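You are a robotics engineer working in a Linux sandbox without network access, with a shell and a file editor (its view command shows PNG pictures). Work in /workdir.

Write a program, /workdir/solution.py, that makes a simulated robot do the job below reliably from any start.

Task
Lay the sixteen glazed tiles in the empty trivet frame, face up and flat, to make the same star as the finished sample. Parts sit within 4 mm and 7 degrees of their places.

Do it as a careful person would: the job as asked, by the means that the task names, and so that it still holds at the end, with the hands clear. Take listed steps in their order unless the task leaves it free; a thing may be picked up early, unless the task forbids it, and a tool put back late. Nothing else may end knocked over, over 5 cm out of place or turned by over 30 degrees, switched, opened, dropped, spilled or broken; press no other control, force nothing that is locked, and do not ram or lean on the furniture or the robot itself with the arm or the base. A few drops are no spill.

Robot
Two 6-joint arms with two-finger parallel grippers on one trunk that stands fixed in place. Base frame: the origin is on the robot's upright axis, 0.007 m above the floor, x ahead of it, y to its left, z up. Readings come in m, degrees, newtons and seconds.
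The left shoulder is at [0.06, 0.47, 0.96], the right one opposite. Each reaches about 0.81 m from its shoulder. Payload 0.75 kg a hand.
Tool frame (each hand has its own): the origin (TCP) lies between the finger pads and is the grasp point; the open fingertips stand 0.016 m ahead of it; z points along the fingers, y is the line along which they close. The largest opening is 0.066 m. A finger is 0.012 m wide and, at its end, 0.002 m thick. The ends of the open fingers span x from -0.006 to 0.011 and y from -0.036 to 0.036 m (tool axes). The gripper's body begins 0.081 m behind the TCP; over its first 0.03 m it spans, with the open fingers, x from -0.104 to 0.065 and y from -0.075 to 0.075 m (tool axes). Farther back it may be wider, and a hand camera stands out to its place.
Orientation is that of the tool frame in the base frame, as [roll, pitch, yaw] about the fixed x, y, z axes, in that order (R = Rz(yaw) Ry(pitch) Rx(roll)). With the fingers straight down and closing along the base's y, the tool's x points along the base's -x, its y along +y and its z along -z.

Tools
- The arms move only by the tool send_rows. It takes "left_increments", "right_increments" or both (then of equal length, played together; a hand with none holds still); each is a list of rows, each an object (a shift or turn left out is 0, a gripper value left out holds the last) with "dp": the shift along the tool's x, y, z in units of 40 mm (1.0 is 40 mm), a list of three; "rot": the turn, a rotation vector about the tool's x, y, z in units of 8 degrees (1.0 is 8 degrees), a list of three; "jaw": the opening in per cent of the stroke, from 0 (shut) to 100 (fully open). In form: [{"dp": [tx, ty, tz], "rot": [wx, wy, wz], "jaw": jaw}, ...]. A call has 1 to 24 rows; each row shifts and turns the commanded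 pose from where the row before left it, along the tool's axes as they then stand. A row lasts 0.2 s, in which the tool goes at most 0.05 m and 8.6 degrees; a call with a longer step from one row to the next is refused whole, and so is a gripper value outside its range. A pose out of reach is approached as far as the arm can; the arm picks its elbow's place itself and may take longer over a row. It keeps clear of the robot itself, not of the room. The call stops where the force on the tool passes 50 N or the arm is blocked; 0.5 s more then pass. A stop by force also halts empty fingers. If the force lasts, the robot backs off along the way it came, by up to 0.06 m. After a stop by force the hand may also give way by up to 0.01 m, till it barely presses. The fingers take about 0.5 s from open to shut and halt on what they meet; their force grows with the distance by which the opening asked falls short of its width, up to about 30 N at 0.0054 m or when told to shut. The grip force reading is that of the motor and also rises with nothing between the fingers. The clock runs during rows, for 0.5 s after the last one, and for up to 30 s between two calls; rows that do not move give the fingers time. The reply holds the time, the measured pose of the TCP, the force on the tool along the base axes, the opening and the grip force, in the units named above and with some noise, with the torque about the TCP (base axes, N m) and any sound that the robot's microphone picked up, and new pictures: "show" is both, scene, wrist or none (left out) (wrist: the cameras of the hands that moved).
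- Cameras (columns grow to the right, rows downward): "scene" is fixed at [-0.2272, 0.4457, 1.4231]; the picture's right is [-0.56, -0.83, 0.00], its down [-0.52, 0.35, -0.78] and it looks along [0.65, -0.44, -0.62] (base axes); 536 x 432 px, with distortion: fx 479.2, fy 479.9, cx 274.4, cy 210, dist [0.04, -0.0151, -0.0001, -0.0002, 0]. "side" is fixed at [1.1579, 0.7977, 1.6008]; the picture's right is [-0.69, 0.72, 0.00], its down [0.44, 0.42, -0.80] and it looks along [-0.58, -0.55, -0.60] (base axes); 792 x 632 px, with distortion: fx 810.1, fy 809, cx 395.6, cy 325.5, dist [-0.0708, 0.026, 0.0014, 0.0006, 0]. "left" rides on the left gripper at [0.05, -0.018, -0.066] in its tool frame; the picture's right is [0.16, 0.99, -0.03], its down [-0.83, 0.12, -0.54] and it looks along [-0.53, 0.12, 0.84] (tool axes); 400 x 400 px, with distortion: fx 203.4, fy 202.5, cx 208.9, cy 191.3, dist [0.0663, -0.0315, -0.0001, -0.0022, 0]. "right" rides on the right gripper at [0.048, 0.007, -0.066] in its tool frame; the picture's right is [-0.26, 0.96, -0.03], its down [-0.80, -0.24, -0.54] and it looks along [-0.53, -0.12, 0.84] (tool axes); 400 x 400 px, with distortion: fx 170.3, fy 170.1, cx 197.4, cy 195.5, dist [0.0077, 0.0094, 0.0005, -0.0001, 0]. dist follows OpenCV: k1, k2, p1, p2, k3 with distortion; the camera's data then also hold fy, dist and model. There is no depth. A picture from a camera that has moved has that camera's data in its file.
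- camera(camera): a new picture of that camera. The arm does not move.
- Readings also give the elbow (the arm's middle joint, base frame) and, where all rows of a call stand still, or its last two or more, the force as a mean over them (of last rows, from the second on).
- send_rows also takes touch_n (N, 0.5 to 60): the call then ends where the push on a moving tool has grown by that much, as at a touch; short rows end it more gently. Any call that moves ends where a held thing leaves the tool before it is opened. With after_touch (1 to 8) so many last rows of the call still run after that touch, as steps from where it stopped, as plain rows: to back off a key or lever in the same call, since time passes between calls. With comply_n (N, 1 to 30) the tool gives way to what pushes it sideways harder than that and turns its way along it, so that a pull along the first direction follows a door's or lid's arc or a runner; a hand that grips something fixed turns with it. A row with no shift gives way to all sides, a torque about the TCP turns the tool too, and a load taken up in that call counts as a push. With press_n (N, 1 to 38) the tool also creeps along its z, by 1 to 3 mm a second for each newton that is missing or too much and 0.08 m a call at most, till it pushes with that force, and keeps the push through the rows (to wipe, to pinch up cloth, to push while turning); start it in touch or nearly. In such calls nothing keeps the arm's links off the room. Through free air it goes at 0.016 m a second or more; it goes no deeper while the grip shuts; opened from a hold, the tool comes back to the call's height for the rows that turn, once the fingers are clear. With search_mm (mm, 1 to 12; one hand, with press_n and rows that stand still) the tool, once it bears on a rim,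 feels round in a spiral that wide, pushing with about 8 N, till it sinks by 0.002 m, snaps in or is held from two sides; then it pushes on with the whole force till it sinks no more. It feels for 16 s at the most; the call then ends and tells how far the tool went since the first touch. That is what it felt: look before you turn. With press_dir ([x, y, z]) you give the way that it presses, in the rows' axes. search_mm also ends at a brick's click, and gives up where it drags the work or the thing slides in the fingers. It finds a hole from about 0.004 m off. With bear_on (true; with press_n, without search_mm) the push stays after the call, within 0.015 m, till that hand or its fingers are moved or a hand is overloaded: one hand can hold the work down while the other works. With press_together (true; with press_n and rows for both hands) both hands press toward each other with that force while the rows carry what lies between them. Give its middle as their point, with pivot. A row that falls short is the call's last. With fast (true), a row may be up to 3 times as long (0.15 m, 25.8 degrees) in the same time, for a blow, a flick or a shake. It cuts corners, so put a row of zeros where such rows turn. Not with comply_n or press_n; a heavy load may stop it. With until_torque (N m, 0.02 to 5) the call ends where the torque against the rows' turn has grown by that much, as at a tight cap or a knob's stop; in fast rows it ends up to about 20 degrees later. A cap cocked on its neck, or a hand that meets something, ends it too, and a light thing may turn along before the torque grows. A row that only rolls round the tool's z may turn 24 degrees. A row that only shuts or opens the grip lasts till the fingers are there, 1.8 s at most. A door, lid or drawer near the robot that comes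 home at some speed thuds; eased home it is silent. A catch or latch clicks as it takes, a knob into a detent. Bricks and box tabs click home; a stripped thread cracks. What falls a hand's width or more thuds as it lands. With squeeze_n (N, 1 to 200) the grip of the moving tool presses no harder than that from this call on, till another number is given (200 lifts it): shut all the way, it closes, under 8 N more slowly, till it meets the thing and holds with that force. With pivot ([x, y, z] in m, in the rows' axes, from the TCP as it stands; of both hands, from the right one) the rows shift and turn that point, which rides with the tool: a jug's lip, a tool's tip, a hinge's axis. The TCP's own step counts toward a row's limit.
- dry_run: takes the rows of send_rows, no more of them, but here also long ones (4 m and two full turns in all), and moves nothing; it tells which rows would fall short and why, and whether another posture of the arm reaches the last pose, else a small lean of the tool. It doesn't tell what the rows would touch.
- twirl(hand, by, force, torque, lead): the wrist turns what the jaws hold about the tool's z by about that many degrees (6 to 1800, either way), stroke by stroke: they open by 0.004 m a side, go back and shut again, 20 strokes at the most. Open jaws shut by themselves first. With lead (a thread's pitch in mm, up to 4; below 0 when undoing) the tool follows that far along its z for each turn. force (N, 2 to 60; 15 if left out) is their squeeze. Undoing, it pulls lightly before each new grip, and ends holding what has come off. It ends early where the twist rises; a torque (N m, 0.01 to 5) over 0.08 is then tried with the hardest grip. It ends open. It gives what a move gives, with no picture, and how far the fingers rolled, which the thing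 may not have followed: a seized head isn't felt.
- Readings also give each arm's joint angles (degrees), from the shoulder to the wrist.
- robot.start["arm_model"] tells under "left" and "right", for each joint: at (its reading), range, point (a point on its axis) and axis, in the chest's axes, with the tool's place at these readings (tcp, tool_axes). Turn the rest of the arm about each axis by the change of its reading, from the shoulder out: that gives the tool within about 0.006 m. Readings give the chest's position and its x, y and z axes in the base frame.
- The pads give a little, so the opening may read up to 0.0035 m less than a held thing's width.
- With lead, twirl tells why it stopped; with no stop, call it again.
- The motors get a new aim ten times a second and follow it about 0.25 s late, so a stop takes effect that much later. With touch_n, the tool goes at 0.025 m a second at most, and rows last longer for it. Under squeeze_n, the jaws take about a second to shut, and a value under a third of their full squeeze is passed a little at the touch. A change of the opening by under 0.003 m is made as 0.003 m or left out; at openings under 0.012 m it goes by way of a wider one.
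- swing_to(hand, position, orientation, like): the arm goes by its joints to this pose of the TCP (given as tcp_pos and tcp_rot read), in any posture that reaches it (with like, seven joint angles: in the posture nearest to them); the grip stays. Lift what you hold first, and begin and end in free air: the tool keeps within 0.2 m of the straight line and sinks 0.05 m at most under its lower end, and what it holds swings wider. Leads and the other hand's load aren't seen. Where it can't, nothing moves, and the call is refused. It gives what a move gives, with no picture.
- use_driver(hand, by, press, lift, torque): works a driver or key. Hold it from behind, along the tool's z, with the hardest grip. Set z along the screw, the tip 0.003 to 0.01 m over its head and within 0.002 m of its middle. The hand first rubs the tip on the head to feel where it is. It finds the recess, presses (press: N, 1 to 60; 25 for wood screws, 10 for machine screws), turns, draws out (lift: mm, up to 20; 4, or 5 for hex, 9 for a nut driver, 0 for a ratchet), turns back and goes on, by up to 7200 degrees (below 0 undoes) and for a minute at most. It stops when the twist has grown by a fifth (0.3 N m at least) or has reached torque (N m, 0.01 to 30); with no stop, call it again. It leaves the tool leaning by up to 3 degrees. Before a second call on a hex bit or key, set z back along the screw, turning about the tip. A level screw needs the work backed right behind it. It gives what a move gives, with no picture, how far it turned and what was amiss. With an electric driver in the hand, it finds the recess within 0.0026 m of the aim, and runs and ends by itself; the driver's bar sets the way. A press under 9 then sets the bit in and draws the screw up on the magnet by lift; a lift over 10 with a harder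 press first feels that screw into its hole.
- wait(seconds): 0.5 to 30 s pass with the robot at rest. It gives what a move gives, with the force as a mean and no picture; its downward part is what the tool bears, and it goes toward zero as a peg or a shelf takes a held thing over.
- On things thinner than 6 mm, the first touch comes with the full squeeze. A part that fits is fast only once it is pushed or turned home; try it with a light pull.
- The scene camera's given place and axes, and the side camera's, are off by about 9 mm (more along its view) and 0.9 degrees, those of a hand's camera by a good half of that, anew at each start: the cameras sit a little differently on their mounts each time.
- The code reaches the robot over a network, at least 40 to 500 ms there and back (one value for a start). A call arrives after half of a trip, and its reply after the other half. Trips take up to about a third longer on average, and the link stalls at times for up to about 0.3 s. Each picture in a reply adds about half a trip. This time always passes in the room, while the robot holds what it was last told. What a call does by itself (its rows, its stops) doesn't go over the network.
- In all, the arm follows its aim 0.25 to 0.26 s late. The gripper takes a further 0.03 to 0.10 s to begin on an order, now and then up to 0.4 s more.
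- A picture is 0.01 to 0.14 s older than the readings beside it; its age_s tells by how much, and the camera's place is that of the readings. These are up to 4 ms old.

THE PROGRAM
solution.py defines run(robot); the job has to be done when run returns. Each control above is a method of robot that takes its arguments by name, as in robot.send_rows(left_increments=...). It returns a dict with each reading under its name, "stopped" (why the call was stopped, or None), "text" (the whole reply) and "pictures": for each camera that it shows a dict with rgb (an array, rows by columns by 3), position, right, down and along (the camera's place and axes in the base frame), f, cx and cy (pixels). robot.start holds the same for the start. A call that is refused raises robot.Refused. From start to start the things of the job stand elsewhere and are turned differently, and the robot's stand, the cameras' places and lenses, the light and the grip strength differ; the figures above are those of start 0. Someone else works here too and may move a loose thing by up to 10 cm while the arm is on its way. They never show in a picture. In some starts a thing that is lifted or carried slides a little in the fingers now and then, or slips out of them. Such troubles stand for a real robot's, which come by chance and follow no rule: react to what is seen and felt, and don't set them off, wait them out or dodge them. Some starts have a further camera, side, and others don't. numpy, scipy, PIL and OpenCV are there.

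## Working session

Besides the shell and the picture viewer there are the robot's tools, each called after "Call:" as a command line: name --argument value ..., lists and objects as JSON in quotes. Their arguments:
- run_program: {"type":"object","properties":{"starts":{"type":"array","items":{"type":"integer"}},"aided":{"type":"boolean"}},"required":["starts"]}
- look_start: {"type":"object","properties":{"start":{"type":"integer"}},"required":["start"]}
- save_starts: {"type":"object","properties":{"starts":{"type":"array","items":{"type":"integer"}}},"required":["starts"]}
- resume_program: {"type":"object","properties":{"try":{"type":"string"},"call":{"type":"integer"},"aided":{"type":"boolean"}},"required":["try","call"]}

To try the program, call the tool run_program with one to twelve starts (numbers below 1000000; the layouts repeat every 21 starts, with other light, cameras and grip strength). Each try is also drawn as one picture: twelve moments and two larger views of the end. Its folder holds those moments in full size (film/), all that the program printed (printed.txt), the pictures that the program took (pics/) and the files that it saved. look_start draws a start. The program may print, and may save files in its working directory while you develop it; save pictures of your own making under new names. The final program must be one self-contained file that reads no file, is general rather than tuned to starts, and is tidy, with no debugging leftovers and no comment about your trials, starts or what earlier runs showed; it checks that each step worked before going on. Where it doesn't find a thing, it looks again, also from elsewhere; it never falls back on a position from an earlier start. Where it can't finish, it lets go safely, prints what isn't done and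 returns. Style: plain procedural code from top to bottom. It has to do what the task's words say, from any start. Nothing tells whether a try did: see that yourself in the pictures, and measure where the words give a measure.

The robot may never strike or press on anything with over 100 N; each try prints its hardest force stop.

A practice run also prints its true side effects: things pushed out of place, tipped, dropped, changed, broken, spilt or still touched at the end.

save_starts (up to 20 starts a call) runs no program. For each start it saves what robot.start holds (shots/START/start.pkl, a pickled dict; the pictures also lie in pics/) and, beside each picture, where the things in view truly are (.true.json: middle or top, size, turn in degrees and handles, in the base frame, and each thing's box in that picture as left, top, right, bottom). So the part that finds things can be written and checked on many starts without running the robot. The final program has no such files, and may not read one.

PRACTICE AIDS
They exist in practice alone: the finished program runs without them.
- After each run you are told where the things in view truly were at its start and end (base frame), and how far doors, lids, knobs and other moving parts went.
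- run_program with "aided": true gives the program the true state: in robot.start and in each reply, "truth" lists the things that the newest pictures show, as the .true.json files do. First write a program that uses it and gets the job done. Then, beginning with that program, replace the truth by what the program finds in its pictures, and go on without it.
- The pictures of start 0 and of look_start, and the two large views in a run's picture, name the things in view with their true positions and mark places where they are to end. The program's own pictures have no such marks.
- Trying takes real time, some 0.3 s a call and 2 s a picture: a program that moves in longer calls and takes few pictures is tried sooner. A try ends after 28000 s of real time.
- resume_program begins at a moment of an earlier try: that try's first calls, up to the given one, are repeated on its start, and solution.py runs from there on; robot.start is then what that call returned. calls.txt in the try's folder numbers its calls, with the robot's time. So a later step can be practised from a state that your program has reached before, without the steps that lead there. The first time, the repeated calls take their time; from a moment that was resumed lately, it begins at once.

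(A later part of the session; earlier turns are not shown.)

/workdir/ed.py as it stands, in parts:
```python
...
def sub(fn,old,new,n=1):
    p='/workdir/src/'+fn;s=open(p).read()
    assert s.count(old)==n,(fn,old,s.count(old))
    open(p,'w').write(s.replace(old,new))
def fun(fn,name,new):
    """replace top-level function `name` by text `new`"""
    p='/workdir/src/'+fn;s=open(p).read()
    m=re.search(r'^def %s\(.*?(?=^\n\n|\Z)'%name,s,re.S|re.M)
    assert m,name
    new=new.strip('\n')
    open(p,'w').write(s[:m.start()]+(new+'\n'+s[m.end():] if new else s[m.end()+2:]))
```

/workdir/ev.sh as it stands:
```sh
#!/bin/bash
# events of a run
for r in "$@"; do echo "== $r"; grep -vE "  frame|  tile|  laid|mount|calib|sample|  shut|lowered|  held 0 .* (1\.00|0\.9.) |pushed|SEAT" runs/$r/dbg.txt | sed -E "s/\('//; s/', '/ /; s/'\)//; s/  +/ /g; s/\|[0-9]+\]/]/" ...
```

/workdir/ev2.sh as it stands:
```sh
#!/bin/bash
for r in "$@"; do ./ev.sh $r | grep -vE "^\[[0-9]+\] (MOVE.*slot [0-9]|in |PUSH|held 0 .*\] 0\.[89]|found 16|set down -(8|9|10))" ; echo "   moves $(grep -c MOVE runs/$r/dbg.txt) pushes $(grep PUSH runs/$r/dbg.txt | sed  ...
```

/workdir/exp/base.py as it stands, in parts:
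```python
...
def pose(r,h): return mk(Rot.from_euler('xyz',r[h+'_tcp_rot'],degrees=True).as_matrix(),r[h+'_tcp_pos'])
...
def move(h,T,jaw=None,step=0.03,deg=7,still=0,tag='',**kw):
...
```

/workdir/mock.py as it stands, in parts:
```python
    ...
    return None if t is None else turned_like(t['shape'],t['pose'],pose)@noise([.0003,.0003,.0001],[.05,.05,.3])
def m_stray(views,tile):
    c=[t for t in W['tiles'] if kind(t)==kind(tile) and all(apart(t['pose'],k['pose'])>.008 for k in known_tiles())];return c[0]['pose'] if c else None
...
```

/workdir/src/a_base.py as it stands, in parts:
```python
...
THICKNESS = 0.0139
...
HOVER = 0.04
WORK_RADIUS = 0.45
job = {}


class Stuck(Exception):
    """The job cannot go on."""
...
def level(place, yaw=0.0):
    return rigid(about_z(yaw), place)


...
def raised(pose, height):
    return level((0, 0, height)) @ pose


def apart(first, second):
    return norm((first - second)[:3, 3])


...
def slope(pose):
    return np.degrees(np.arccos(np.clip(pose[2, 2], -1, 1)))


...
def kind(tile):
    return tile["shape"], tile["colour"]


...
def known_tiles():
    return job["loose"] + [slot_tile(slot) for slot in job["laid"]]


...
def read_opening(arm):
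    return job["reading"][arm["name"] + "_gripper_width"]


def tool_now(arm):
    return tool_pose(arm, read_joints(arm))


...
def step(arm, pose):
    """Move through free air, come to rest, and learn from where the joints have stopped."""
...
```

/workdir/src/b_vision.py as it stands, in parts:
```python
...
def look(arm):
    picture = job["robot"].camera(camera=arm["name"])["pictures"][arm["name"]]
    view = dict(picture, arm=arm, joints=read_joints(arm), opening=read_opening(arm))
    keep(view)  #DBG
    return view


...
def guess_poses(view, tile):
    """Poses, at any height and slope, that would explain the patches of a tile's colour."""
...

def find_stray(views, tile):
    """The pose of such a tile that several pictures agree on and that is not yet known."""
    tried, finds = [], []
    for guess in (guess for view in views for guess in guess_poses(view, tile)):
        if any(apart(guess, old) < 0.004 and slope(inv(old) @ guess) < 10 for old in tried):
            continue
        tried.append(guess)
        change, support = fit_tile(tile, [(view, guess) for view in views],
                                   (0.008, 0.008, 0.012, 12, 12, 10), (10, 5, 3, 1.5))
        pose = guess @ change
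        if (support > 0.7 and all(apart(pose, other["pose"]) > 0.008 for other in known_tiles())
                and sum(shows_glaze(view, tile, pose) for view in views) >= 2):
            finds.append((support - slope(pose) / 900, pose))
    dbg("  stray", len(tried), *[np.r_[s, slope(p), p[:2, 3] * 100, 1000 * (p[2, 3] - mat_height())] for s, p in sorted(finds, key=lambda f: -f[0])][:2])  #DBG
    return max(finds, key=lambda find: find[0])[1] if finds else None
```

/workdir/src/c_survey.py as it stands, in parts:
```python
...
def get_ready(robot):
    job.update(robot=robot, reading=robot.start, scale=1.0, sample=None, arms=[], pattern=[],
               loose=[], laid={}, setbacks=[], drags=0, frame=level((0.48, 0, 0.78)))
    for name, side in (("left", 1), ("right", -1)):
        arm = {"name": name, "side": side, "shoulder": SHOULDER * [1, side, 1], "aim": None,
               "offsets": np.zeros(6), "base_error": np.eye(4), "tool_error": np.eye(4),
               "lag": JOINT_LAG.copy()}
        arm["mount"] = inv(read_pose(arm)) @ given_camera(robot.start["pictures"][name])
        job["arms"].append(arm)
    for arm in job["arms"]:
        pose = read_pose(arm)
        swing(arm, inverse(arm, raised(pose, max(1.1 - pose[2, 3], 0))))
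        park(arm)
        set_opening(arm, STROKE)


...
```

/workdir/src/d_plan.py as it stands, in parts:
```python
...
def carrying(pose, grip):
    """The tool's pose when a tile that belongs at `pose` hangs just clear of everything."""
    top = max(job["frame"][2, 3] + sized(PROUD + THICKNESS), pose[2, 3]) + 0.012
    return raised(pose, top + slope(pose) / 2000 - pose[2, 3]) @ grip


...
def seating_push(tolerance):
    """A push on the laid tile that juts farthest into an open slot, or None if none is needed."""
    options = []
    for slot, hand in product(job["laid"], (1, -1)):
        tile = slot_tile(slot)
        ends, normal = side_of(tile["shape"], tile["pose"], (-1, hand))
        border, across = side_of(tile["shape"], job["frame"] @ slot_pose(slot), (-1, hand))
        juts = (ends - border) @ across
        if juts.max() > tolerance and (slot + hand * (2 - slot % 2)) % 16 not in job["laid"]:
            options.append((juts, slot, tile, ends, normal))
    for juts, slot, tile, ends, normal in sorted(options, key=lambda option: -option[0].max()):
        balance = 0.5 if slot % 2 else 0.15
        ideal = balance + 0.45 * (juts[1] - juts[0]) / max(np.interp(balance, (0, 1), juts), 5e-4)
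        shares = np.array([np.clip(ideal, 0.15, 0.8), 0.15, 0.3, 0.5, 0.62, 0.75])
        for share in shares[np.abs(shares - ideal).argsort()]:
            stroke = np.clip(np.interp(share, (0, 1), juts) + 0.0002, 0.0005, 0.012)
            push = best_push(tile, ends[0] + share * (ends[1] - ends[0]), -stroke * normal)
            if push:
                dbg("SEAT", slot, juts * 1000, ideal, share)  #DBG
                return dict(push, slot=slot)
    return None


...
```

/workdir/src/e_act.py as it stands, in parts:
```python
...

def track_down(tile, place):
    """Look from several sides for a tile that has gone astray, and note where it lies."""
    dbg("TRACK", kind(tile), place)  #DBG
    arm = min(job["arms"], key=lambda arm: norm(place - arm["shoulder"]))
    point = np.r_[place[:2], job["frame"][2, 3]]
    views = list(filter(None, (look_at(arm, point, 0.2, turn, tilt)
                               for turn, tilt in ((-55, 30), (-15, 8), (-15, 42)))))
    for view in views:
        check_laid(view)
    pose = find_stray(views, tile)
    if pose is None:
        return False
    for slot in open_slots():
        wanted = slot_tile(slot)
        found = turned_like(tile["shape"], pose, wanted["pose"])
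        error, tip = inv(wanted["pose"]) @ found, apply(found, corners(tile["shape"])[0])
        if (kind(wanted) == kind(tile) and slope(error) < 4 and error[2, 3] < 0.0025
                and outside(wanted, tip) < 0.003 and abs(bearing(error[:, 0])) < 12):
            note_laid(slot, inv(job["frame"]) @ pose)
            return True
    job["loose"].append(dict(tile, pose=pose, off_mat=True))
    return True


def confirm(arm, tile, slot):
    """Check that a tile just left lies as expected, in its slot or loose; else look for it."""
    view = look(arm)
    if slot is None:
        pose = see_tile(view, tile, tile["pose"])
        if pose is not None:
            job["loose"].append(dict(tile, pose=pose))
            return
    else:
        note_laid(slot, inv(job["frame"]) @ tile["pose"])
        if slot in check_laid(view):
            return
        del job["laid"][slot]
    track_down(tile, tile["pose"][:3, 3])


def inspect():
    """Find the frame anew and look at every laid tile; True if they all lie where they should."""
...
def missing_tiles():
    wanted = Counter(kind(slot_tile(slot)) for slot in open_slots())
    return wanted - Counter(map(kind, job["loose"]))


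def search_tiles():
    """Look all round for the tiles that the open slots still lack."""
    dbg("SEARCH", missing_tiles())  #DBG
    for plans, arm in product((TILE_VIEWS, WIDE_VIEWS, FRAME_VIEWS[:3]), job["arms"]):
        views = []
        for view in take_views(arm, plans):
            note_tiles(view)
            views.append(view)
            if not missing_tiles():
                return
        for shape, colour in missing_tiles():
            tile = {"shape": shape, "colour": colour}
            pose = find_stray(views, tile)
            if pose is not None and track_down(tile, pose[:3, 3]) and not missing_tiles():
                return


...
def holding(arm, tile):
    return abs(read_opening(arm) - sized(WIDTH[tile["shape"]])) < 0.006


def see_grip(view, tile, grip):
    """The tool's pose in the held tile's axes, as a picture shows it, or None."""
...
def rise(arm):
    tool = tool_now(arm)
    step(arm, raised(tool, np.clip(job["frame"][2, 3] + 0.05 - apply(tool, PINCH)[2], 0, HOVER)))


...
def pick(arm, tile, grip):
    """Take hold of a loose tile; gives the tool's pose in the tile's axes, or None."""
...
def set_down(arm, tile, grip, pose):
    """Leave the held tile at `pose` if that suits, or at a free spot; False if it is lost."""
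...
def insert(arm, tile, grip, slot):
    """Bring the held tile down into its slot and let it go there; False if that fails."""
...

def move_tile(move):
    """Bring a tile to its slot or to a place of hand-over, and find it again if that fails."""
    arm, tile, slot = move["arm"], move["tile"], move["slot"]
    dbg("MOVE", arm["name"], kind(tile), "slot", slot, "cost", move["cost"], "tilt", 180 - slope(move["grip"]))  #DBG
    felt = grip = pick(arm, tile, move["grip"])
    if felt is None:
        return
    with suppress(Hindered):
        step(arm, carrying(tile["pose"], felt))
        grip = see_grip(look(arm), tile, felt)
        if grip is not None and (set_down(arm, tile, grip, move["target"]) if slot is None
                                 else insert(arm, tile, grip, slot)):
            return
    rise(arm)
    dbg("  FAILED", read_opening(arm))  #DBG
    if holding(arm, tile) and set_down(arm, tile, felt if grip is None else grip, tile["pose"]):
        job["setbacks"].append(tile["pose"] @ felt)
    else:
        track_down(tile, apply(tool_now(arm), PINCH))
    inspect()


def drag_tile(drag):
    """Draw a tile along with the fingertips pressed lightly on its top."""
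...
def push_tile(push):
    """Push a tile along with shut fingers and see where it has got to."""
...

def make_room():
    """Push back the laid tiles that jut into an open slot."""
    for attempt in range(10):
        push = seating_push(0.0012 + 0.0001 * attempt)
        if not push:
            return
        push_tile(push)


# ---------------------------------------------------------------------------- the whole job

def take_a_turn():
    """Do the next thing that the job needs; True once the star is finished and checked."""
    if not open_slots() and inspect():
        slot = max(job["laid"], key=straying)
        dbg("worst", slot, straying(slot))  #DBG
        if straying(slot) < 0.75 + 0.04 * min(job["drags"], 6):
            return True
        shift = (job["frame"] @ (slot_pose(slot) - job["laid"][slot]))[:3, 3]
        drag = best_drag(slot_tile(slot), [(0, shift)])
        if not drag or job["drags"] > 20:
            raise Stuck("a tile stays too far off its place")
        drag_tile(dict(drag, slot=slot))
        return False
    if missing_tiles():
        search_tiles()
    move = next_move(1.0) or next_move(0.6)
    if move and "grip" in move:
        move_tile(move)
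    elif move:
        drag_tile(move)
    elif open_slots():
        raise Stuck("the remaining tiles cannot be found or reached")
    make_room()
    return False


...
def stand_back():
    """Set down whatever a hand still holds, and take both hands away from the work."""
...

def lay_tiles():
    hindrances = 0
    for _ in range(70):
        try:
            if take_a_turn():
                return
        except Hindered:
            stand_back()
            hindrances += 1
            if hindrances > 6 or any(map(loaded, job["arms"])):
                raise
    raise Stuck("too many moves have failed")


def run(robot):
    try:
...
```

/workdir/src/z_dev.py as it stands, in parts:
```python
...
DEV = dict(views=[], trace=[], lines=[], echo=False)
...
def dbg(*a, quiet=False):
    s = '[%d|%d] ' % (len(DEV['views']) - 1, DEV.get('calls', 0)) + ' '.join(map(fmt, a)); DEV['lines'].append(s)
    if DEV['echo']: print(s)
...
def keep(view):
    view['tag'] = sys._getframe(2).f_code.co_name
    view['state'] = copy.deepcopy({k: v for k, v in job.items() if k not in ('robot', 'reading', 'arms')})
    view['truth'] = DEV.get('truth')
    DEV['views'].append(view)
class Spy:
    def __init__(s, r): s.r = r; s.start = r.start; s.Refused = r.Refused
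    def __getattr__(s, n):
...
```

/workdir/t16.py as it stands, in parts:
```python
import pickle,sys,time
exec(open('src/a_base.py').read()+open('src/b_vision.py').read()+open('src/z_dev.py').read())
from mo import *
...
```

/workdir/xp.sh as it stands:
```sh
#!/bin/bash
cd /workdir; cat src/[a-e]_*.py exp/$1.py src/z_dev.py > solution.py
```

```bash
cd /workdir && cat > e.py <<'EOF'
from ed import *
sub('b_vision.py','''def find_stray(views, tile):
    """The pose of such a tile that several pictures agree on and that is not yet known."""
    tried, finds = [], []
    for guess in (guess for view in views for guess in guess_poses(view, tile)):
''','''def find_stray(views, tile, hints=()):
    """The pose of such a tile that several pictures agree on and that is not yet known."""
    tried, finds = [], []
    for guess in [*hints, *(guess for view in views for guess in guess_poses(view, tile))]:
''')
sub('b_vision.py','''> 0.008 for other in known_tiles())''','''> 0.012 for other in known_tiles())''')
sub('e_act.py','''def track_down(tile, place):
    """Look from several sides for a tile that has gone astray, and note where it lies."""
    dbg("TRACK", kind(tile), place)  #DBG
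    arm = min(job["arms"], key=lambda arm: norm(place - arm["shoulder"]))
    point = np.r_[place[:2], job["frame"][2, 3]]
''','''def track_down(tile):
    """Look from several sides for a tile that has left its pose, and note where it lies."""
    dbg("TRACK", kind(tile), tile["pose"][:3, 3])  #DBG
    point = np.r_[tile["pose"][:2, 3], job["frame"][2, 3]]
    arm = min(job["arms"], key=lambda arm: norm(point - arm["shoulder"]))
''')
sub('e_act.py','''    pose = find_stray(views, tile)
    if pose is None:
        return False
''','''    pose = find_stray(views, tile, [tile["pose"], raised(tile["pose"], -THICKNESS)])
    if pose is None:
        return False
''')
sub('e_act.py','track_down(tile, tile["pose"][:3, 3])','track_down(tile)',3)
sub('e_act.py','track_down(tile, pose[:3, 3])','track_down(dict(tile, pose=pose))')
fun('e_act.py','move_tile','''
def move_tile(move):
    """Bring a tile to its slot or to a place of hand-over, and find it again if that fails."""
    arm, tile, slot = move["arm"], move["tile"], move["slot"]
    dbg("MOVE", arm["name"], kind(tile), "slot", slot, "cost", move["cost"], "tilt", 180 - slope(move["grip"]))  #DBG
    felt = grip = pick(arm, tile, move["grip"])
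    if felt is None:
        return
    with suppress(Hindered):
        step(arm, carrying(tile["pose"], felt))
        grip = see_grip(look(arm), tile, felt)
        if grip is not None and (set_down(arm, tile, grip, move["target"]) if slot is None
                                 else insert(arm, tile, grip, slot)):
            return
    dbg("  FAILED", read_opening(arm))  #DBG
    last_held = tool_now(arm) @ inv(felt)
    rise(arm)
    if not (holding(arm, tile) and set_down(arm, tile, felt if grip is None else grip, tile["pose"])):
        stand_back()
        track_down(dict(tile, pose=last_held))
    job["setbacks"].append(tile["pose"] @ felt)
    inspect()
''')
fun('e_act.py','make_room','''
def make_room():
    """Push back the laid tiles that jut into an open slot, but do not force one that is jammed."""
    for attempt in range(10):
        push = seating_push(0.0012 + 0.0001 * attempt)
        if not push:
            return
        slot, stroke = push["slot"], apart(push["target"], push["tile"]["pose"])
        before = job["laid"][slot]
        push_tile(push)
        job["jams"][slot] += apart(job["laid"].get(slot, before), before) < 0.3 * stroke
''')
sub('d_plan.py','''        if juts.max() > tolerance and (slot + hand * (2 - slot % 2)) % 16 not in job["laid"]:
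''','''        beyond = (slot + hand * (2 - slot % 2)) % 16
        if juts.max() > tolerance and beyond not in job["laid"] and job["jams"][slot] < 3:
''')
sub('c_survey.py','''               loose=[], laid={}, setbacks=[], drags=0, frame=level((0.48, 0, 0.78)))
''','''               loose=[], laid={}, setbacks=[], jams=Counter(), drags=0, searches=0,
               frame=level((0.48, 0, 0.78)))
''')
sub('e_act.py','''    dbg("SEARCH", missing_tiles())  #DBG
''','''    dbg("SEARCH", missing_tiles())  #DBG
    job["searches"] += 1
''')
sub('e_act.py','''    if missing_tiles():
        search_tiles()
''','''    if missing_tiles() and job["searches"] < 5:
        search_tiles()
''')
fun('e_act.py','lay_tiles','''
def lay_tiles():
    """Go on turn by turn for as long as the star keeps growing."""
    counts = []
    while len(counts) <= PATIENCE or max(counts[-PATIENCE:]) > max(counts[:-PATIENCE]):
        try:
            if take_a_turn():
                return
        except Hindered:
            stand_back()
            if any(map(loaded, job["arms"])):
                raise
        counts.append(len(job["laid"]))
    raise Stuck("too many moves have failed")
''')
sub('a_base.py','WORK_RADIUS = 0.45\n','WORK_RADIUS = 0.45\nPATIENCE = 12\n')
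sub('z_dev.py',"    DEV['views'].append(view)\n","    DEV['views'].append(view)\n    if len(DEV['views']) == 300: raise Stuck('DEV view cap')\n")
EOF
python3 e.py; ./mk.sh; grep -n "drags" t17.py; sed -i 's/drags=0/drags=0,searches=0,jams=Counter()/' t17.py; sed -i 's/def m_stray(views,tile):/def m_stray(views,tile,h=()):/' mock.py; OMP_NUM_THREADS=1 python3 mock.py 0,1,5,8,21,30
```

```text
1750 solution.py
8:    job.update(scale=fr['size'][0]/.25,frame=level([*fr['centre'][:2],fr['foot_top_z'][1]],fr['yaw']),laid={},drags=0,setbacks=[],arms=[dict(name=h,side=sd,shoulder=SHOULDER*[1,sd,1],offsets=np.zeros(6),tool_error=np.eye(4)) for h,sd in(('left',1),('right',-1))])
0 0 ok 553 MOVE=18 PUSH=8 SOMEONE=1 16s
1 1 ok 454 MOVE=18 PUSH=4 SOMEONE=2 15s
5 5 ok 663 MOVE=21 PUSH=6 DRAG=3 SOMEONE=4 21s
8 8 ok 670 MOVE=24 PUSH=5 DRAG=2 SOMEONE=4 26s
21 0 ok 571 MOVE=18 FAILED=1 PUSH=9 SOMEONE=1 16s
30 9 ok 453 MOVE=17 FAILED=1 PUSH=2 DRAG=1 13s
```

Call:
run_program --starts '[19,20,35,37,38,39,53,54]'

```text
start 19: the program ran to its end; ended at 1159 s after 978 calls; force stops 0; side effects: none; picture: runs/024_start19/film.png
truly, at the start (base frame, m): empty trivet frame middle [0.501, 0.045, 0.75], turned -65.0 degrees; green square tile middle [0.396, 0.221, 0.748], turned 56.0 degrees; red square tile middle [0.633, -0.135, 0.748], turned -91.0 degrees; green square tile middle [0.592, 0.307, 0.748], turned 135.0 degrees; yellow square tile middle [0.531, -0.118, 0.748], turned 157.0 degrees; green square tile middle [0.664, 0.317, 0.748], turned -59.0 degrees; red square tile middle [0.459, -0.217, 0.748], turned -45.0 degrees; green square tile middle [0.384, -0.202, 0.748], turned -136.0 degrees; yellow square tile middle [0.483, 0.298, 0.748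], turned -139.0 degrees; blue diamond tile middle [0.481, 0.223, 0.748], turned 62.0 degrees; white diamond tile middle [0.514, -0.211, 0.748], turned -88.0 degrees; blue diamond tile middle [0.643, 0.231, 0.748], turned 26.0 degrees; white diamond tile middle [0.451, -0.136, 0.748], turned 128.0 degrees; blue diamond tile middle [0.585, -0.223, 0.748], turned -139.0 degrees; white diamond tile middle [0.4, 0.319, 0.748], turned 128.0 degrees; blue diamond tile middle [0.556, 0.237, 0.748], turned -119.0 degrees
truly, at the end (base frame, m): empty trivet frame middle [0.501, 0.045, 0.75], turned -65.0 degrees; green square tile middle [0.45, -0.01, 0.756], turned 137.0 degrees; red square tile middle [0.575, 0.049, 0.756], turned -87.0 degrees; green square tile middle [0.446, 0.095, 0.756], turned 138.0 degrees; yellow square tile middle [0.505, -0.029, 0.756], turned 92.0 degrees; green square tile middle [0.55, 0.1, 0.756], turned -132.0 degrees; red square tile middle [0.427, 0.041, 0.756], turned 93.0 degrees; green square tile middle [0.555, -0.006, 0.756], turned -132.0 degrees; yellow square tile middle [0.497, 0.118, 0.756], turned -177.0 degrees; blue diamond tile middle [0.518, 0.009, 0.756], turned 115.0 degrees; white diamond tile middle [0.487, 0.007, 0.756], turned -109.0 degrees; blue diamond tile middle [0.537, 0.06, 0.756], turned 26.0 degrees; white diamond tile middle [0.463, 0.059, 0.756], turned 160.0 degrees; blue diamond tile middle [0.464, 0.028, 0.756], turned -155.0 degrees; white diamond tile middle [0.539, 0.031, 0.756], turned -19.0 degrees; blue diamond tile middle [0.483, 0.081, 0.756], turned -64.0 degrees
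All sixteen tiles are laid.
real 1290 s, cpu 35 s, 113 views

start 20: the program ran to its end; ended at 837 s after 860 calls; force stops 0; side effects: none; picture: runs/024_start20/film.png
truly, at the start (base frame, m): empty trivet frame middle [0.462, 0.011, 0.764], turned -63.0 degrees; green square tile middle [0.615, 0.303, 0.763], turned -172.0 degrees; red square tile middle [0.369, 0.193, 0.763], turned -101.0 degrees; green square tile middle [0.438, -0.246, 0.763], turned -4.0 degrees; yellow square tile middle [0.537, -0.183, 0.763], turned -79.0 degrees; green square tile middle [0.623, -0.175, 0.763], turned 121.0 degrees; red square tile middle [0.549, 0.287, 0.763], turned 10.0 degrees; green square tile middle [0.448, 0.326, 0.763], turned -52.0 degrees; yellow square tile middle [0.35, -0.229, 0.763], turned 111.0 degrees; blue diamond tile middle [0.44, 0.223, 0.763], turned 159.0 degrees; white diamond tile middle [0.62, -0.236, 0.763], turned -22.0 degrees; blue diamond tile middle [0.608, 0.225, 0.763], turned 138.0 degrees; white diamond tile middle [0.532, 0.228, 0.763], turned -27.0 degrees; blue diamond tile middle [0.549, -0.238, 0.763], turned 148.0 degrees; white diamond tile middle [0.366, 0.312, 0.763], turned 113.0 degrees; blue diamond tile middle [0.444, -0.159, 0.763], turned -59.0 degrees
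truly, at the end (base frame, m): empty trivet frame middle [0.462, 0.011, 0.764], turned -63.0 degrees; green square tile middle [0.505, 0.062, 0.77], turned 141.0 degrees; red square tile middle [0.397, 0.006, 0.77], turned 95.0 degrees; green square tile middle [0.42, -0.039, 0.77], turned -40.0 degrees; yellow square tile middle [0.456, 0.077, 0.77], turned 5.0 degrees; green square tile middle [0.513, -0.031, 0.77], turned 140.0 degrees; red square tile middle [0.528, 0.017, 0.77], turned -85.0 degrees; green square tile middle [0.411, 0.053, 0.77], turned 50.0 degrees; yellow square tile middle [0.468, -0.055, 0.77], turned 4.0 degrees; blue diamond tile middle [0.493, 0.028, 0.77], turned 27.0 degrees; white diamond tile middle [0.497, 0.001, 0.77], turned -18.0 degrees; blue diamond tile middle [0.446, 0.042, 0.77], turned 118.0 degrees; white diamond tile middle [0.428, 0.022, 0.77], turned -17.0 degrees; blue diamond tile middle [0.43, -0.005, 0.77], turned -153.0 degrees; white diamond tile middle [0.473, 0.045, 0.77], turned -107.0 degrees; blue diamond tile middle [0.48, -0.021, 0.77], turned -63.0 degrees
All sixteen tiles are laid.
real 970 s, cpu 30 s, 109 views

start 35: the program ran to its end; ended at 1291 s after 1024 calls; force stops 0; side effects: none; picture: runs/024_start35/film.png
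truly, at the start (base frame, m): empty trivet frame middle [0.515, 0.012, 0.761], turned -82.0 degrees; green square tile middle [0.532, -0.177, 0.759], turned -98.0 degrees; red square tile middle [0.703, 0.234, 0.759], turned -105.0 degrees; green square tile middle [0.569, 0.26, 0.759], turned -66.0 degrees; yellow square tile middle [0.409, -0.253, 0.759], turned -38.0 degrees; green square tile middle [0.61, -0.174, 0.759], turned -135.0 degrees; red square tile middle [0.459, 0.19, 0.759], turned 157.0 degrees; green square tile middle [0.335, -0.238, 0.759], turned 57.0 degrees; yellow square tile middle [0.637, 0.251, 0.759], turned 130.0 degrees; blue diamond tile middle [0.37, -0.153, 0.759], turned 60.0 degrees; white diamond tile middle [0.615, 0.197, 0.759], turned -15.0 degrees; blue diamond tile middle [0.488, 0.285, 0.759], turned 156.0 degrees; white diamond tile middle [0.519, 0.186, 0.759], turned 111.0 degrees; blue diamond tile middle [0.59, -0.301, 0.759], turned 52.0 degrees; white diamond tile middle [0.458, -0.181, 0.759], turned -16.0 degrees; blue diamond tile middle [0.518, -0.256, 0.759], turned -94.0 degrees
truly, at the end (base frame, m): empty trivet frame middle [0.515, 0.012, 0.761], turned -82.0 degrees; green square tile middle [0.554, -0.052, 0.767], turned -149.0 degrees; red square tile middle [0.589, -0.006, 0.767], turned -104.0 degrees; green square tile middle [0.581, 0.051, 0.767], turned -149.0 degrees; yellow square tile middle [0.497, -0.06, 0.767], turned 75.0 degrees; green square tile middle [0.45, -0.026, 0.767], turned -149.0 degrees; red square tile middle [0.442, 0.031, 0.767], turned 166.0 degrees; green square tile middle [0.477, 0.077, 0.767], turned -60.0 degrees; yellow square tile middle [0.534, 0.085, 0.767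], turned 166.0 degrees; blue diamond tile middle [0.474, 0.006, 0.767], turned -172.0 degrees; white diamond tile middle [0.482, 0.036, 0.767], turned -37.0 degrees; blue diamond tile middle [0.51, 0.053, 0.767], turned -81.0 degrees; white diamond tile middle [0.547, -0.012, 0.767], turned 143.0 degrees; blue diamond tile middle [0.522, -0.028, 0.767], turned 98.0 degrees; white diamond tile middle [0.541, 0.044, 0.767], turned 53.0 degrees; blue diamond tile middle [0.556, 0.018, 0.767], turned 8.0 degrees
All sixteen tiles are laid.
real 1421 s, cpu 31 s, 116 views

start 37: the program ran to its end; ended at 1545 s after 1196 calls; force stops 0; side effects: none; picture: runs/024_start37/film.png
truly, at the start (base frame, m): empty trivet frame middle [0.526, 0.007, 0.752], turned -72.0 degrees; green square tile middle [0.581, 0.314, 0.75], turned -119.0 degrees; red square tile middle [0.649, -0.163, 0.75], turned -73.0 degrees; green square tile middle [0.44, 0.198, 0.75], turned -67.0 degrees; yellow square tile middle [0.501, 0.289, 0.75], turned -134.0 degrees; green square tile middle [0.663, 0.288, 0.75], turned -41.0 degrees; red square tile middle [0.568, -0.154, 0.75], turned 162.0 degrees; green square tile middle [0.493, -0.259, 0.75], turned -128.0 degrees; yellow square tile middle [0.414, -0.218, 0.75], turned 87.0 degrees; blue diamond tile middle [0.42, 0.292, 0.75], turned 69.0 degrees; white diamond tile middle [0.585, -0.22, 0.75], turned -133.0 degrees; blue diamond tile middle [0.664, 0.216, 0.75], turned 138.0 degrees; white diamond tile middle [0.482, -0.152, 0.75], turned 111.0 degrees; blue diamond tile middle [0.678, -0.248, 0.75], turned 132.0 degrees; white diamond tile middle [0.509, 0.195, 0.75], turned 56.0 degrees; blue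 diamond tile middle [0.411, -0.129, 0.75], turned 142.0 degrees
truly, at the end (base frame, m): empty trivet frame middle [0.526, 0.007, 0.752], turned -72.0 degrees; green square tile middle [0.471, -0.04, 0.758], turned -140.0 degrees; red square tile middle [0.598, 0.003, 0.758], turned -94.0 degrees; green square tile middle [0.479, 0.061, 0.758], turned -140.0 degrees; yellow square tile middle [0.531, 0.079, 0.758], turned -94.0 degrees; green square tile middle [0.58, 0.054, 0.758], turned -49.0 degrees; red square tile middle [0.455, 0.012, 0.758], turned 175.0 degrees; green square tile middle [0.572, -0.048, 0.758], turned -140.0 degrees; yellow square tile middle [0.521, -0.065, 0.758], turned 176.0 degrees; blue diamond tile middle [0.488, -0.005, 0.758], turned 19.0 degrees; white diamond tile middle [0.508, -0.027, 0.758], turned -118.0 degrees; blue diamond tile middle [0.513, 0.044, 0.758], turned 107.0 degrees; white diamond tile middle [0.491, 0.025, 0.758], turned 152.0 degrees; blue diamond tile middle [0.563, 0.019, 0.758], turned -162.0 degrees; white diamond tile middle [0.56, -0.01, 0.758], turned 153.0 degrees; blue diamond tile middle [0.539, -0.029, 0.758], turned 108.0 degrees
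All sixteen tiles are laid.
real 1677 s, cpu 33 s, 119 views

start 38: the program ran to its end; ended at 982 s after 990 calls; force stops 0; side effects: none; picture: runs/024_start38/film.png
truly, at the start (base frame, m): empty trivet frame middle [0.491, 0.052, 0.756], turned -81.0 degrees; green square tile middle [0.401, 0.261, 0.754], turned 76.0 degrees; red square tile middle [0.546, -0.123, 0.754], turned 71.0 degrees; green square tile middle [0.685, 0.285, 0.754], turned 104.0 degrees; yellow square tile middle [0.588, 0.305, 0.754], turned -98.0 degrees; green square tile middle [0.518, 0.3, 0.754], turned -23.0 degrees; red square tile middle [0.624, -0.149, 0.754], turned 95.0 degrees; green square tile middle [0.459, -0.218, 0.754], turned -22.0 degrees; yellow square tile middle [0.384, -0.188, 0.754], turned 38.0 degrees; blue diamond tile middle [0.422, 0.314, 0.754], turned -19.0 degrees; white diamond tile middle [0.598, 0.246, 0.754], turned -160.0 degrees; blue diamond tile middle [0.398, -0.107, 0.754], turned 43.0 degrees; white diamond tile middle [0.654, 0.205, 0.754], turned 52.0 degrees; blue diamond tile middle [0.476, -0.102, 0.754], turned -10.0 degrees; white diamond tile middle [0.511, 0.223, 0.754], turned -128.0 degrees; blue diamond tile middle [0.557, -0.202, 0.754], turned -11.0 degrees
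truly, at the end (base frame, m): empty trivet frame middle [0.491, 0.052, 0.756], turned -81.0 degrees; green square tile middle [0.548, 0.087, 0.762], turned -59.0 degrees; red square tile middle [0.557, 0.035, 0.762], turned 167.0 degrees; green square tile middle [0.432, 0.016, 0.762], turned 31.0 degrees; yellow square tile middle [0.507, 0.118, 0.762], turned -103.0 degrees; green square tile middle [0.455, 0.11, 0.762], turned -58.0 degrees; red square tile middle [0.424, 0.068, 0.762], turned 166.0 degrees; green square tile middle [0.525, -0.008, 0.762], turned -59.0 degrees; yellow square tile middle [0.473, -0.015, 0.762], turned 166.0 degrees; blue diamond tile middle [0.485, 0.088, 0.762], turned 98.0 degrees; white diamond tile middle [0.52, 0.029, 0.762], turned 144.0 degrees; blue diamond tile middle [0.497, 0.014, 0.762], turned -82.0 degrees; white diamond tile middle [0.512, 0.082, 0.762], turned 54.0 degrees; blue diamond tile middle [0.526, 0.056, 0.762], turned 8.0 degrees; white diamond tile middle [0.46, 0.073, 0.762], turned 143.0 degrees; blue diamond tile middle [0.453, 0.045, 0.762], turned 8.0 degrees
All sixteen tiles are laid.
real 1136 s, cpu 34 s, 116 views

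start 39: the program ran to its end; ended at 1008 s after 1047 calls; force stops 0; side effects: none; picture: runs/024_start39/film.png
truly, at the start (base frame, m): empty trivet frame middle [0.468, -0.047, 0.75], turned -65.0 degrees; green square tile middle [0.673, 0.179, 0.748], turned -164.0 degrees; red square tile middle [0.341, -0.275, 0.748], turned -34.0 degrees; green square tile middle [0.507, -0.221, 0.748], turned 84.0 degrees; yellow square tile middle [0.42, -0.298, 0.748], turned -48.0 degrees; green square tile middle [0.583, -0.254, 0.748], turned 151.0 degrees; red square tile middle [0.398, 0.137, 0.748], turned 63.0 degrees; green square tile middle [0.613, 0.19, 0.748], turned 108.0 degrees; yellow square tile middle [0.496, 0.229, 0.748], turned 64.0 degrees; blue diamond tile middle [0.41, -0.235, 0.748], turned 41.0 degrees; white diamond tile middle [0.563, 0.135, 0.748], turned 28.0 degrees; blue diamond tile middle [0.654, 0.079, 0.748], turned 109.0 degrees; white diamond tile middle [0.483, 0.13, 0.748], turned -49.0 degrees; blue diamond tile middle [0.572, -0.326, 0.748], turned -17.0 degrees; white diamond tile middle [0.441, 0.222, 0.748], turned 107.0 degrees; blue diamond tile middle [0.491, -0.298, 0.748], turned 39.0 degrees
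truly, at the end (base frame, m): empty trivet frame middle [0.469, -0.046, 0.75], turned -65.0 degrees; green square tile middle [0.513, 0.004, 0.755], turned 138.0 degrees; red square tile middle [0.535, -0.042, 0.755], turned -177.0 degrees; green square tile middle [0.517, -0.092, 0.755], turned 138.0 degrees; yellow square tile middle [0.471, -0.114, 0.755], turned -178.0 degrees; green square tile middle [0.424, -0.096, 0.755], turned 138.0 degrees; red square tile middle [0.401, -0.05, 0.755], turned -87.0 degrees; green square tile middle [0.42, -0.002, 0.755], turned 138.0 degrees; yellow square tile middle [0.465, 0.02, 0.755], turned 4.0 degrees; blue diamond tile middle [0.484, -0.08, 0.755], turned -65.0 degrees; white diamond tile middle [0.502, -0.058, 0.755], turned -19.0 degrees; blue diamond tile middle [0.453, -0.013, 0.755], turned 116.0 degrees; white diamond tile middle [0.436, -0.034, 0.755], turned 161.0 degrees; blue diamond tile middle [0.5, -0.03, 0.755], turned 25.0 degrees; white diamond tile middle [0.48, -0.012, 0.755], turned -110.0 degrees; blue diamond tile middle [0.436, -0.061, 0.755], turned -155.0 degrees
All sixteen tiles are laid.
real 1169 s, cpu 35 s, 118 views

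start 53: the program ran to its end; ended at 1402 s after 960 calls; force stops 0; side effects: none; picture: runs/024_start53/film.png
truly, at the start (base frame, m): empty trivet frame middle [0.545, 0.024, 0.763], turned -51.0 degrees; green square tile middle [0.669, 0.303, 0.761], turned -20.0 degrees; red square tile middle [0.508, 0.287, 0.761], turned 124.0 degrees; green square tile middle [0.413, 0.218, 0.761], turned -38.0 degrees; yellow square tile middle [0.613, 0.285, 0.761], turned -31.0 degrees; green square tile middle [0.674, -0.128, 0.761], turned -88.0 degrees; red square tile middle [0.503, -0.216, 0.761], turned 126.0 degrees; green square tile middle [0.435, -0.21, 0.761], turned 106.0 degrees; yellow square tile middle [0.602, -0.123, 0.761], turned 167.0 degrees; blue diamond tile middle [0.523, 0.217, 0.761], turned -39.0 degrees; white diamond tile middle [0.58, -0.253, 0.761], turned -82.0 degrees; blue diamond tile middle [0.668, 0.204, 0.761], turned -97.0 degrees; white diamond tile middle [0.529, -0.124, 0.761], turned 178.0 degrees; blue diamond tile middle [0.432, 0.314, 0.761], turned 74.0 degrees; white diamond tile middle [0.598, 0.218, 0.761], turned -145.0 degrees; blue diamond tile middle [0.661, -0.217, 0.761], turned 0.0 degrees
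truly, at the end (base frame, m): empty trivet frame middle [0.545, 0.024, 0.763], turned -51.0 degrees; green square tile middle [0.578, 0.085, 0.768], turned -29.0 degrees; red square tile middle [0.611, 0.043, 0.768], turned 16.0 degrees; green square tile middle [0.484, 0.057, 0.768], turned 61.0 degrees; yellow square tile middle [0.526, 0.089, 0.768], turned -73.0 degrees; green square tile middle [0.752, -0.191, 0.761], turned -92.0 degrees; red square tile middle [0.479, 0.005, 0.768], turned 106.0 degrees; green square tile middle [0.606, -0.008, 0.768], turned 151.0 degrees; yellow square tile middle [0.564, -0.042, 0.768], turned -163.0 degrees; blue diamond tile middle [0.568, -0.005, 0.768], turned -51.0 degrees; white diamond tile middle [0.541, -0.013, 0.768], turned -97.0 degrees; blue diamond tile middle [0.522, 0.053, 0.768], turned -51.0 degrees; white diamond tile middle [0.508, 0.029, 0.768], turned 173.0 degrees; blue diamond tile middle [0.574, 0.047, 0.768], turned 39.0 degrees; white diamond tile middle [0.582, 0.02, 0.768], turned 174.0 degrees; blue diamond tile middle [0.517, 0.001, 0.768], turned 39.0 degrees
Not done, with 15 of the sixteen tiles laid: the remaining tiles cannot be found or reached.
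real 1538 s, cpu 60 s, 116 views

start 54: the program ran to its end; ended at 1154 s after 1133 calls; force stops 0; side effects: none; picture: runs/024_start54/film.png
truly, at the start (base frame, m): empty trivet frame middle [0.544, -0.035, 0.766], turned -79.0 degrees; green square tile middle [0.716, 0.17, 0.764], turned -10.0 degrees; red square tile middle [0.652, 0.194, 0.764], turned 169.0 degrees; green square tile middle [0.546, 0.206, 0.764], turned -153.0 degrees; yellow square tile middle [0.46, 0.149, 0.764], turned -152.0 degrees; green square tile middle [0.623, -0.25, 0.764], turned -118.0 degrees; red square tile middle [0.471, -0.275, 0.764], turned 75.0 degrees; green square tile middle [0.571, -0.21, 0.764], turned -161.0 degrees; yellow square tile middle [0.368, -0.269, 0.764], turned -79.0 degrees; blue diamond tile middle [0.462, 0.225, 0.764], turned 171.0 degrees; white diamond tile middle [0.601, 0.112, 0.764], turned -159.0 degrees; blue diamond tile middle [0.682, 0.108, 0.764], turned 138.0 degrees; white diamond tile middle [0.529, 0.146, 0.764], turned -9.0 degrees; blue diamond tile middle [0.383, -0.177, 0.764], turned -104.0 degrees; white diamond tile middle [0.483, -0.199, 0.764], turned 66.0 degrees; blue diamond tile middle [0.53, -0.328, 0.764], turned 168.0 degrees
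truly, at the end (base frame, m): empty trivet frame middle [0.544, -0.035, 0.766], turned -79.0 degrees; green square tile middle [0.505, 0.023, 0.772], turned -56.0 degrees; red square tile middle [0.475, -0.02, 0.772], turned 168.0 degrees; green square tile middle [0.602, 0.003, 0.772], turned -148.0 degrees; yellow square tile middle [0.558, 0.033, 0.772], turned -12.0 degrees; green square tile middle [0.485, -0.073, 0.772], turned -147.0 degrees; red square tile middle [0.612, -0.049, 0.772], turned 168.0 degrees; green square tile middle [0.582, -0.094, 0.772], turned -146.0 degrees; yellow square tile middle [0.529, -0.103, 0.772], turned 78.0 degrees; blue diamond tile middle [0.536, 0.002, 0.772], turned -78.0 degrees; white diamond tile middle [0.522, -0.066, 0.772], turned -123.0 degrees; blue diamond tile middle [0.507, -0.041, 0.772], turned -169.0 degrees; white diamond tile middle [0.511, -0.013, 0.772], turned -35.0 degrees; blue diamond tile middle [0.58, -0.028, 0.772], turned 11.0 degrees; white diamond tile middle [0.564, -0.005, 0.772], turned 56.0 degrees; blue diamond tile middle [0.551, -0.072, 0.772], turned 100.0 degrees
All sixteen tiles are laid.
real 1332 s, cpu 36 s, 122 views
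```

```bash
cd /workdir && ls && wc -l src/*.py && ./ev2.sh 024_start53 | head -80
```

```text
Ts7.pkl
X.pkl
__pycache__
a.pkl
b.pkl
col.pkl
dev.py
dev_old.py
e.py
ed.py
ev.sh
ev2.sh
exp
geo.py
kin.pkl
ld.py
mk.sh
mo.py
mock.py
mont.py
o1.txt
o2.txt
pics
runs
samples.pkl
shots
solution.py
src
start0
t1.py
t10.py
t11.py
t12.py
t13.py
t14.py
t15.py
t16.py
t17.py
t18.py
t19.py
t2.py
t20.py
t21.py
t22.py
t23.py
t24.py
t25.py
t26.py
t27.py
t28.py
t29.py
t3.py
t30.py
t31.py
t32.py
t33.py
t34.py
t35.py
t36.py
t37.py
t38.py
t39.py
t4.py
t40.py
t41.py
t42.py
t43.py
t44.py
t45.py
t46.py
t47.py
t48.py
t49.py
t5.py
t50.py
t51.py
t52.py
t53.py
t54.py
t55.py
t56.py
t6.py
t7.py
t8.py
t9.py
v
vis.py
xp.sh
  433 src/a_base.py
  385 src/b_vision.py
  188 src/c_survey.py
  317 src/d_plan.py
  389 src/e_act.py
   38 src/z_dev.py
 1750 total
== 024_start53
[34] DRAG right square yellow 0.90 tilt 24.00 [ 6.95 -39.39 0. ]
[36] TRACK square yellow [ 0.61 -0.16 0.77]
[39] stray 89 [ 0.96 1.72 61.07 -14.69 11.69] [ 0.96 1.75 61.07 -14.69 11.74]
[51] not there 0.16
[51] TRACK square green [ 0.68 -0.13 0.77]
[54] stray 73 [ 0.92 0.56 75.7 -19.17 8.58] [ 0.91 0.59 75.61 -19.15 9.8 ]
[69] DRAG left diamond blue 1.16 tilt 30.00 [-18.79 6.84 0. ]
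[71] MOVE left diamond blue slot None cost 5.44 tilt 38.00
   moves 17 pushes 1 0 
```

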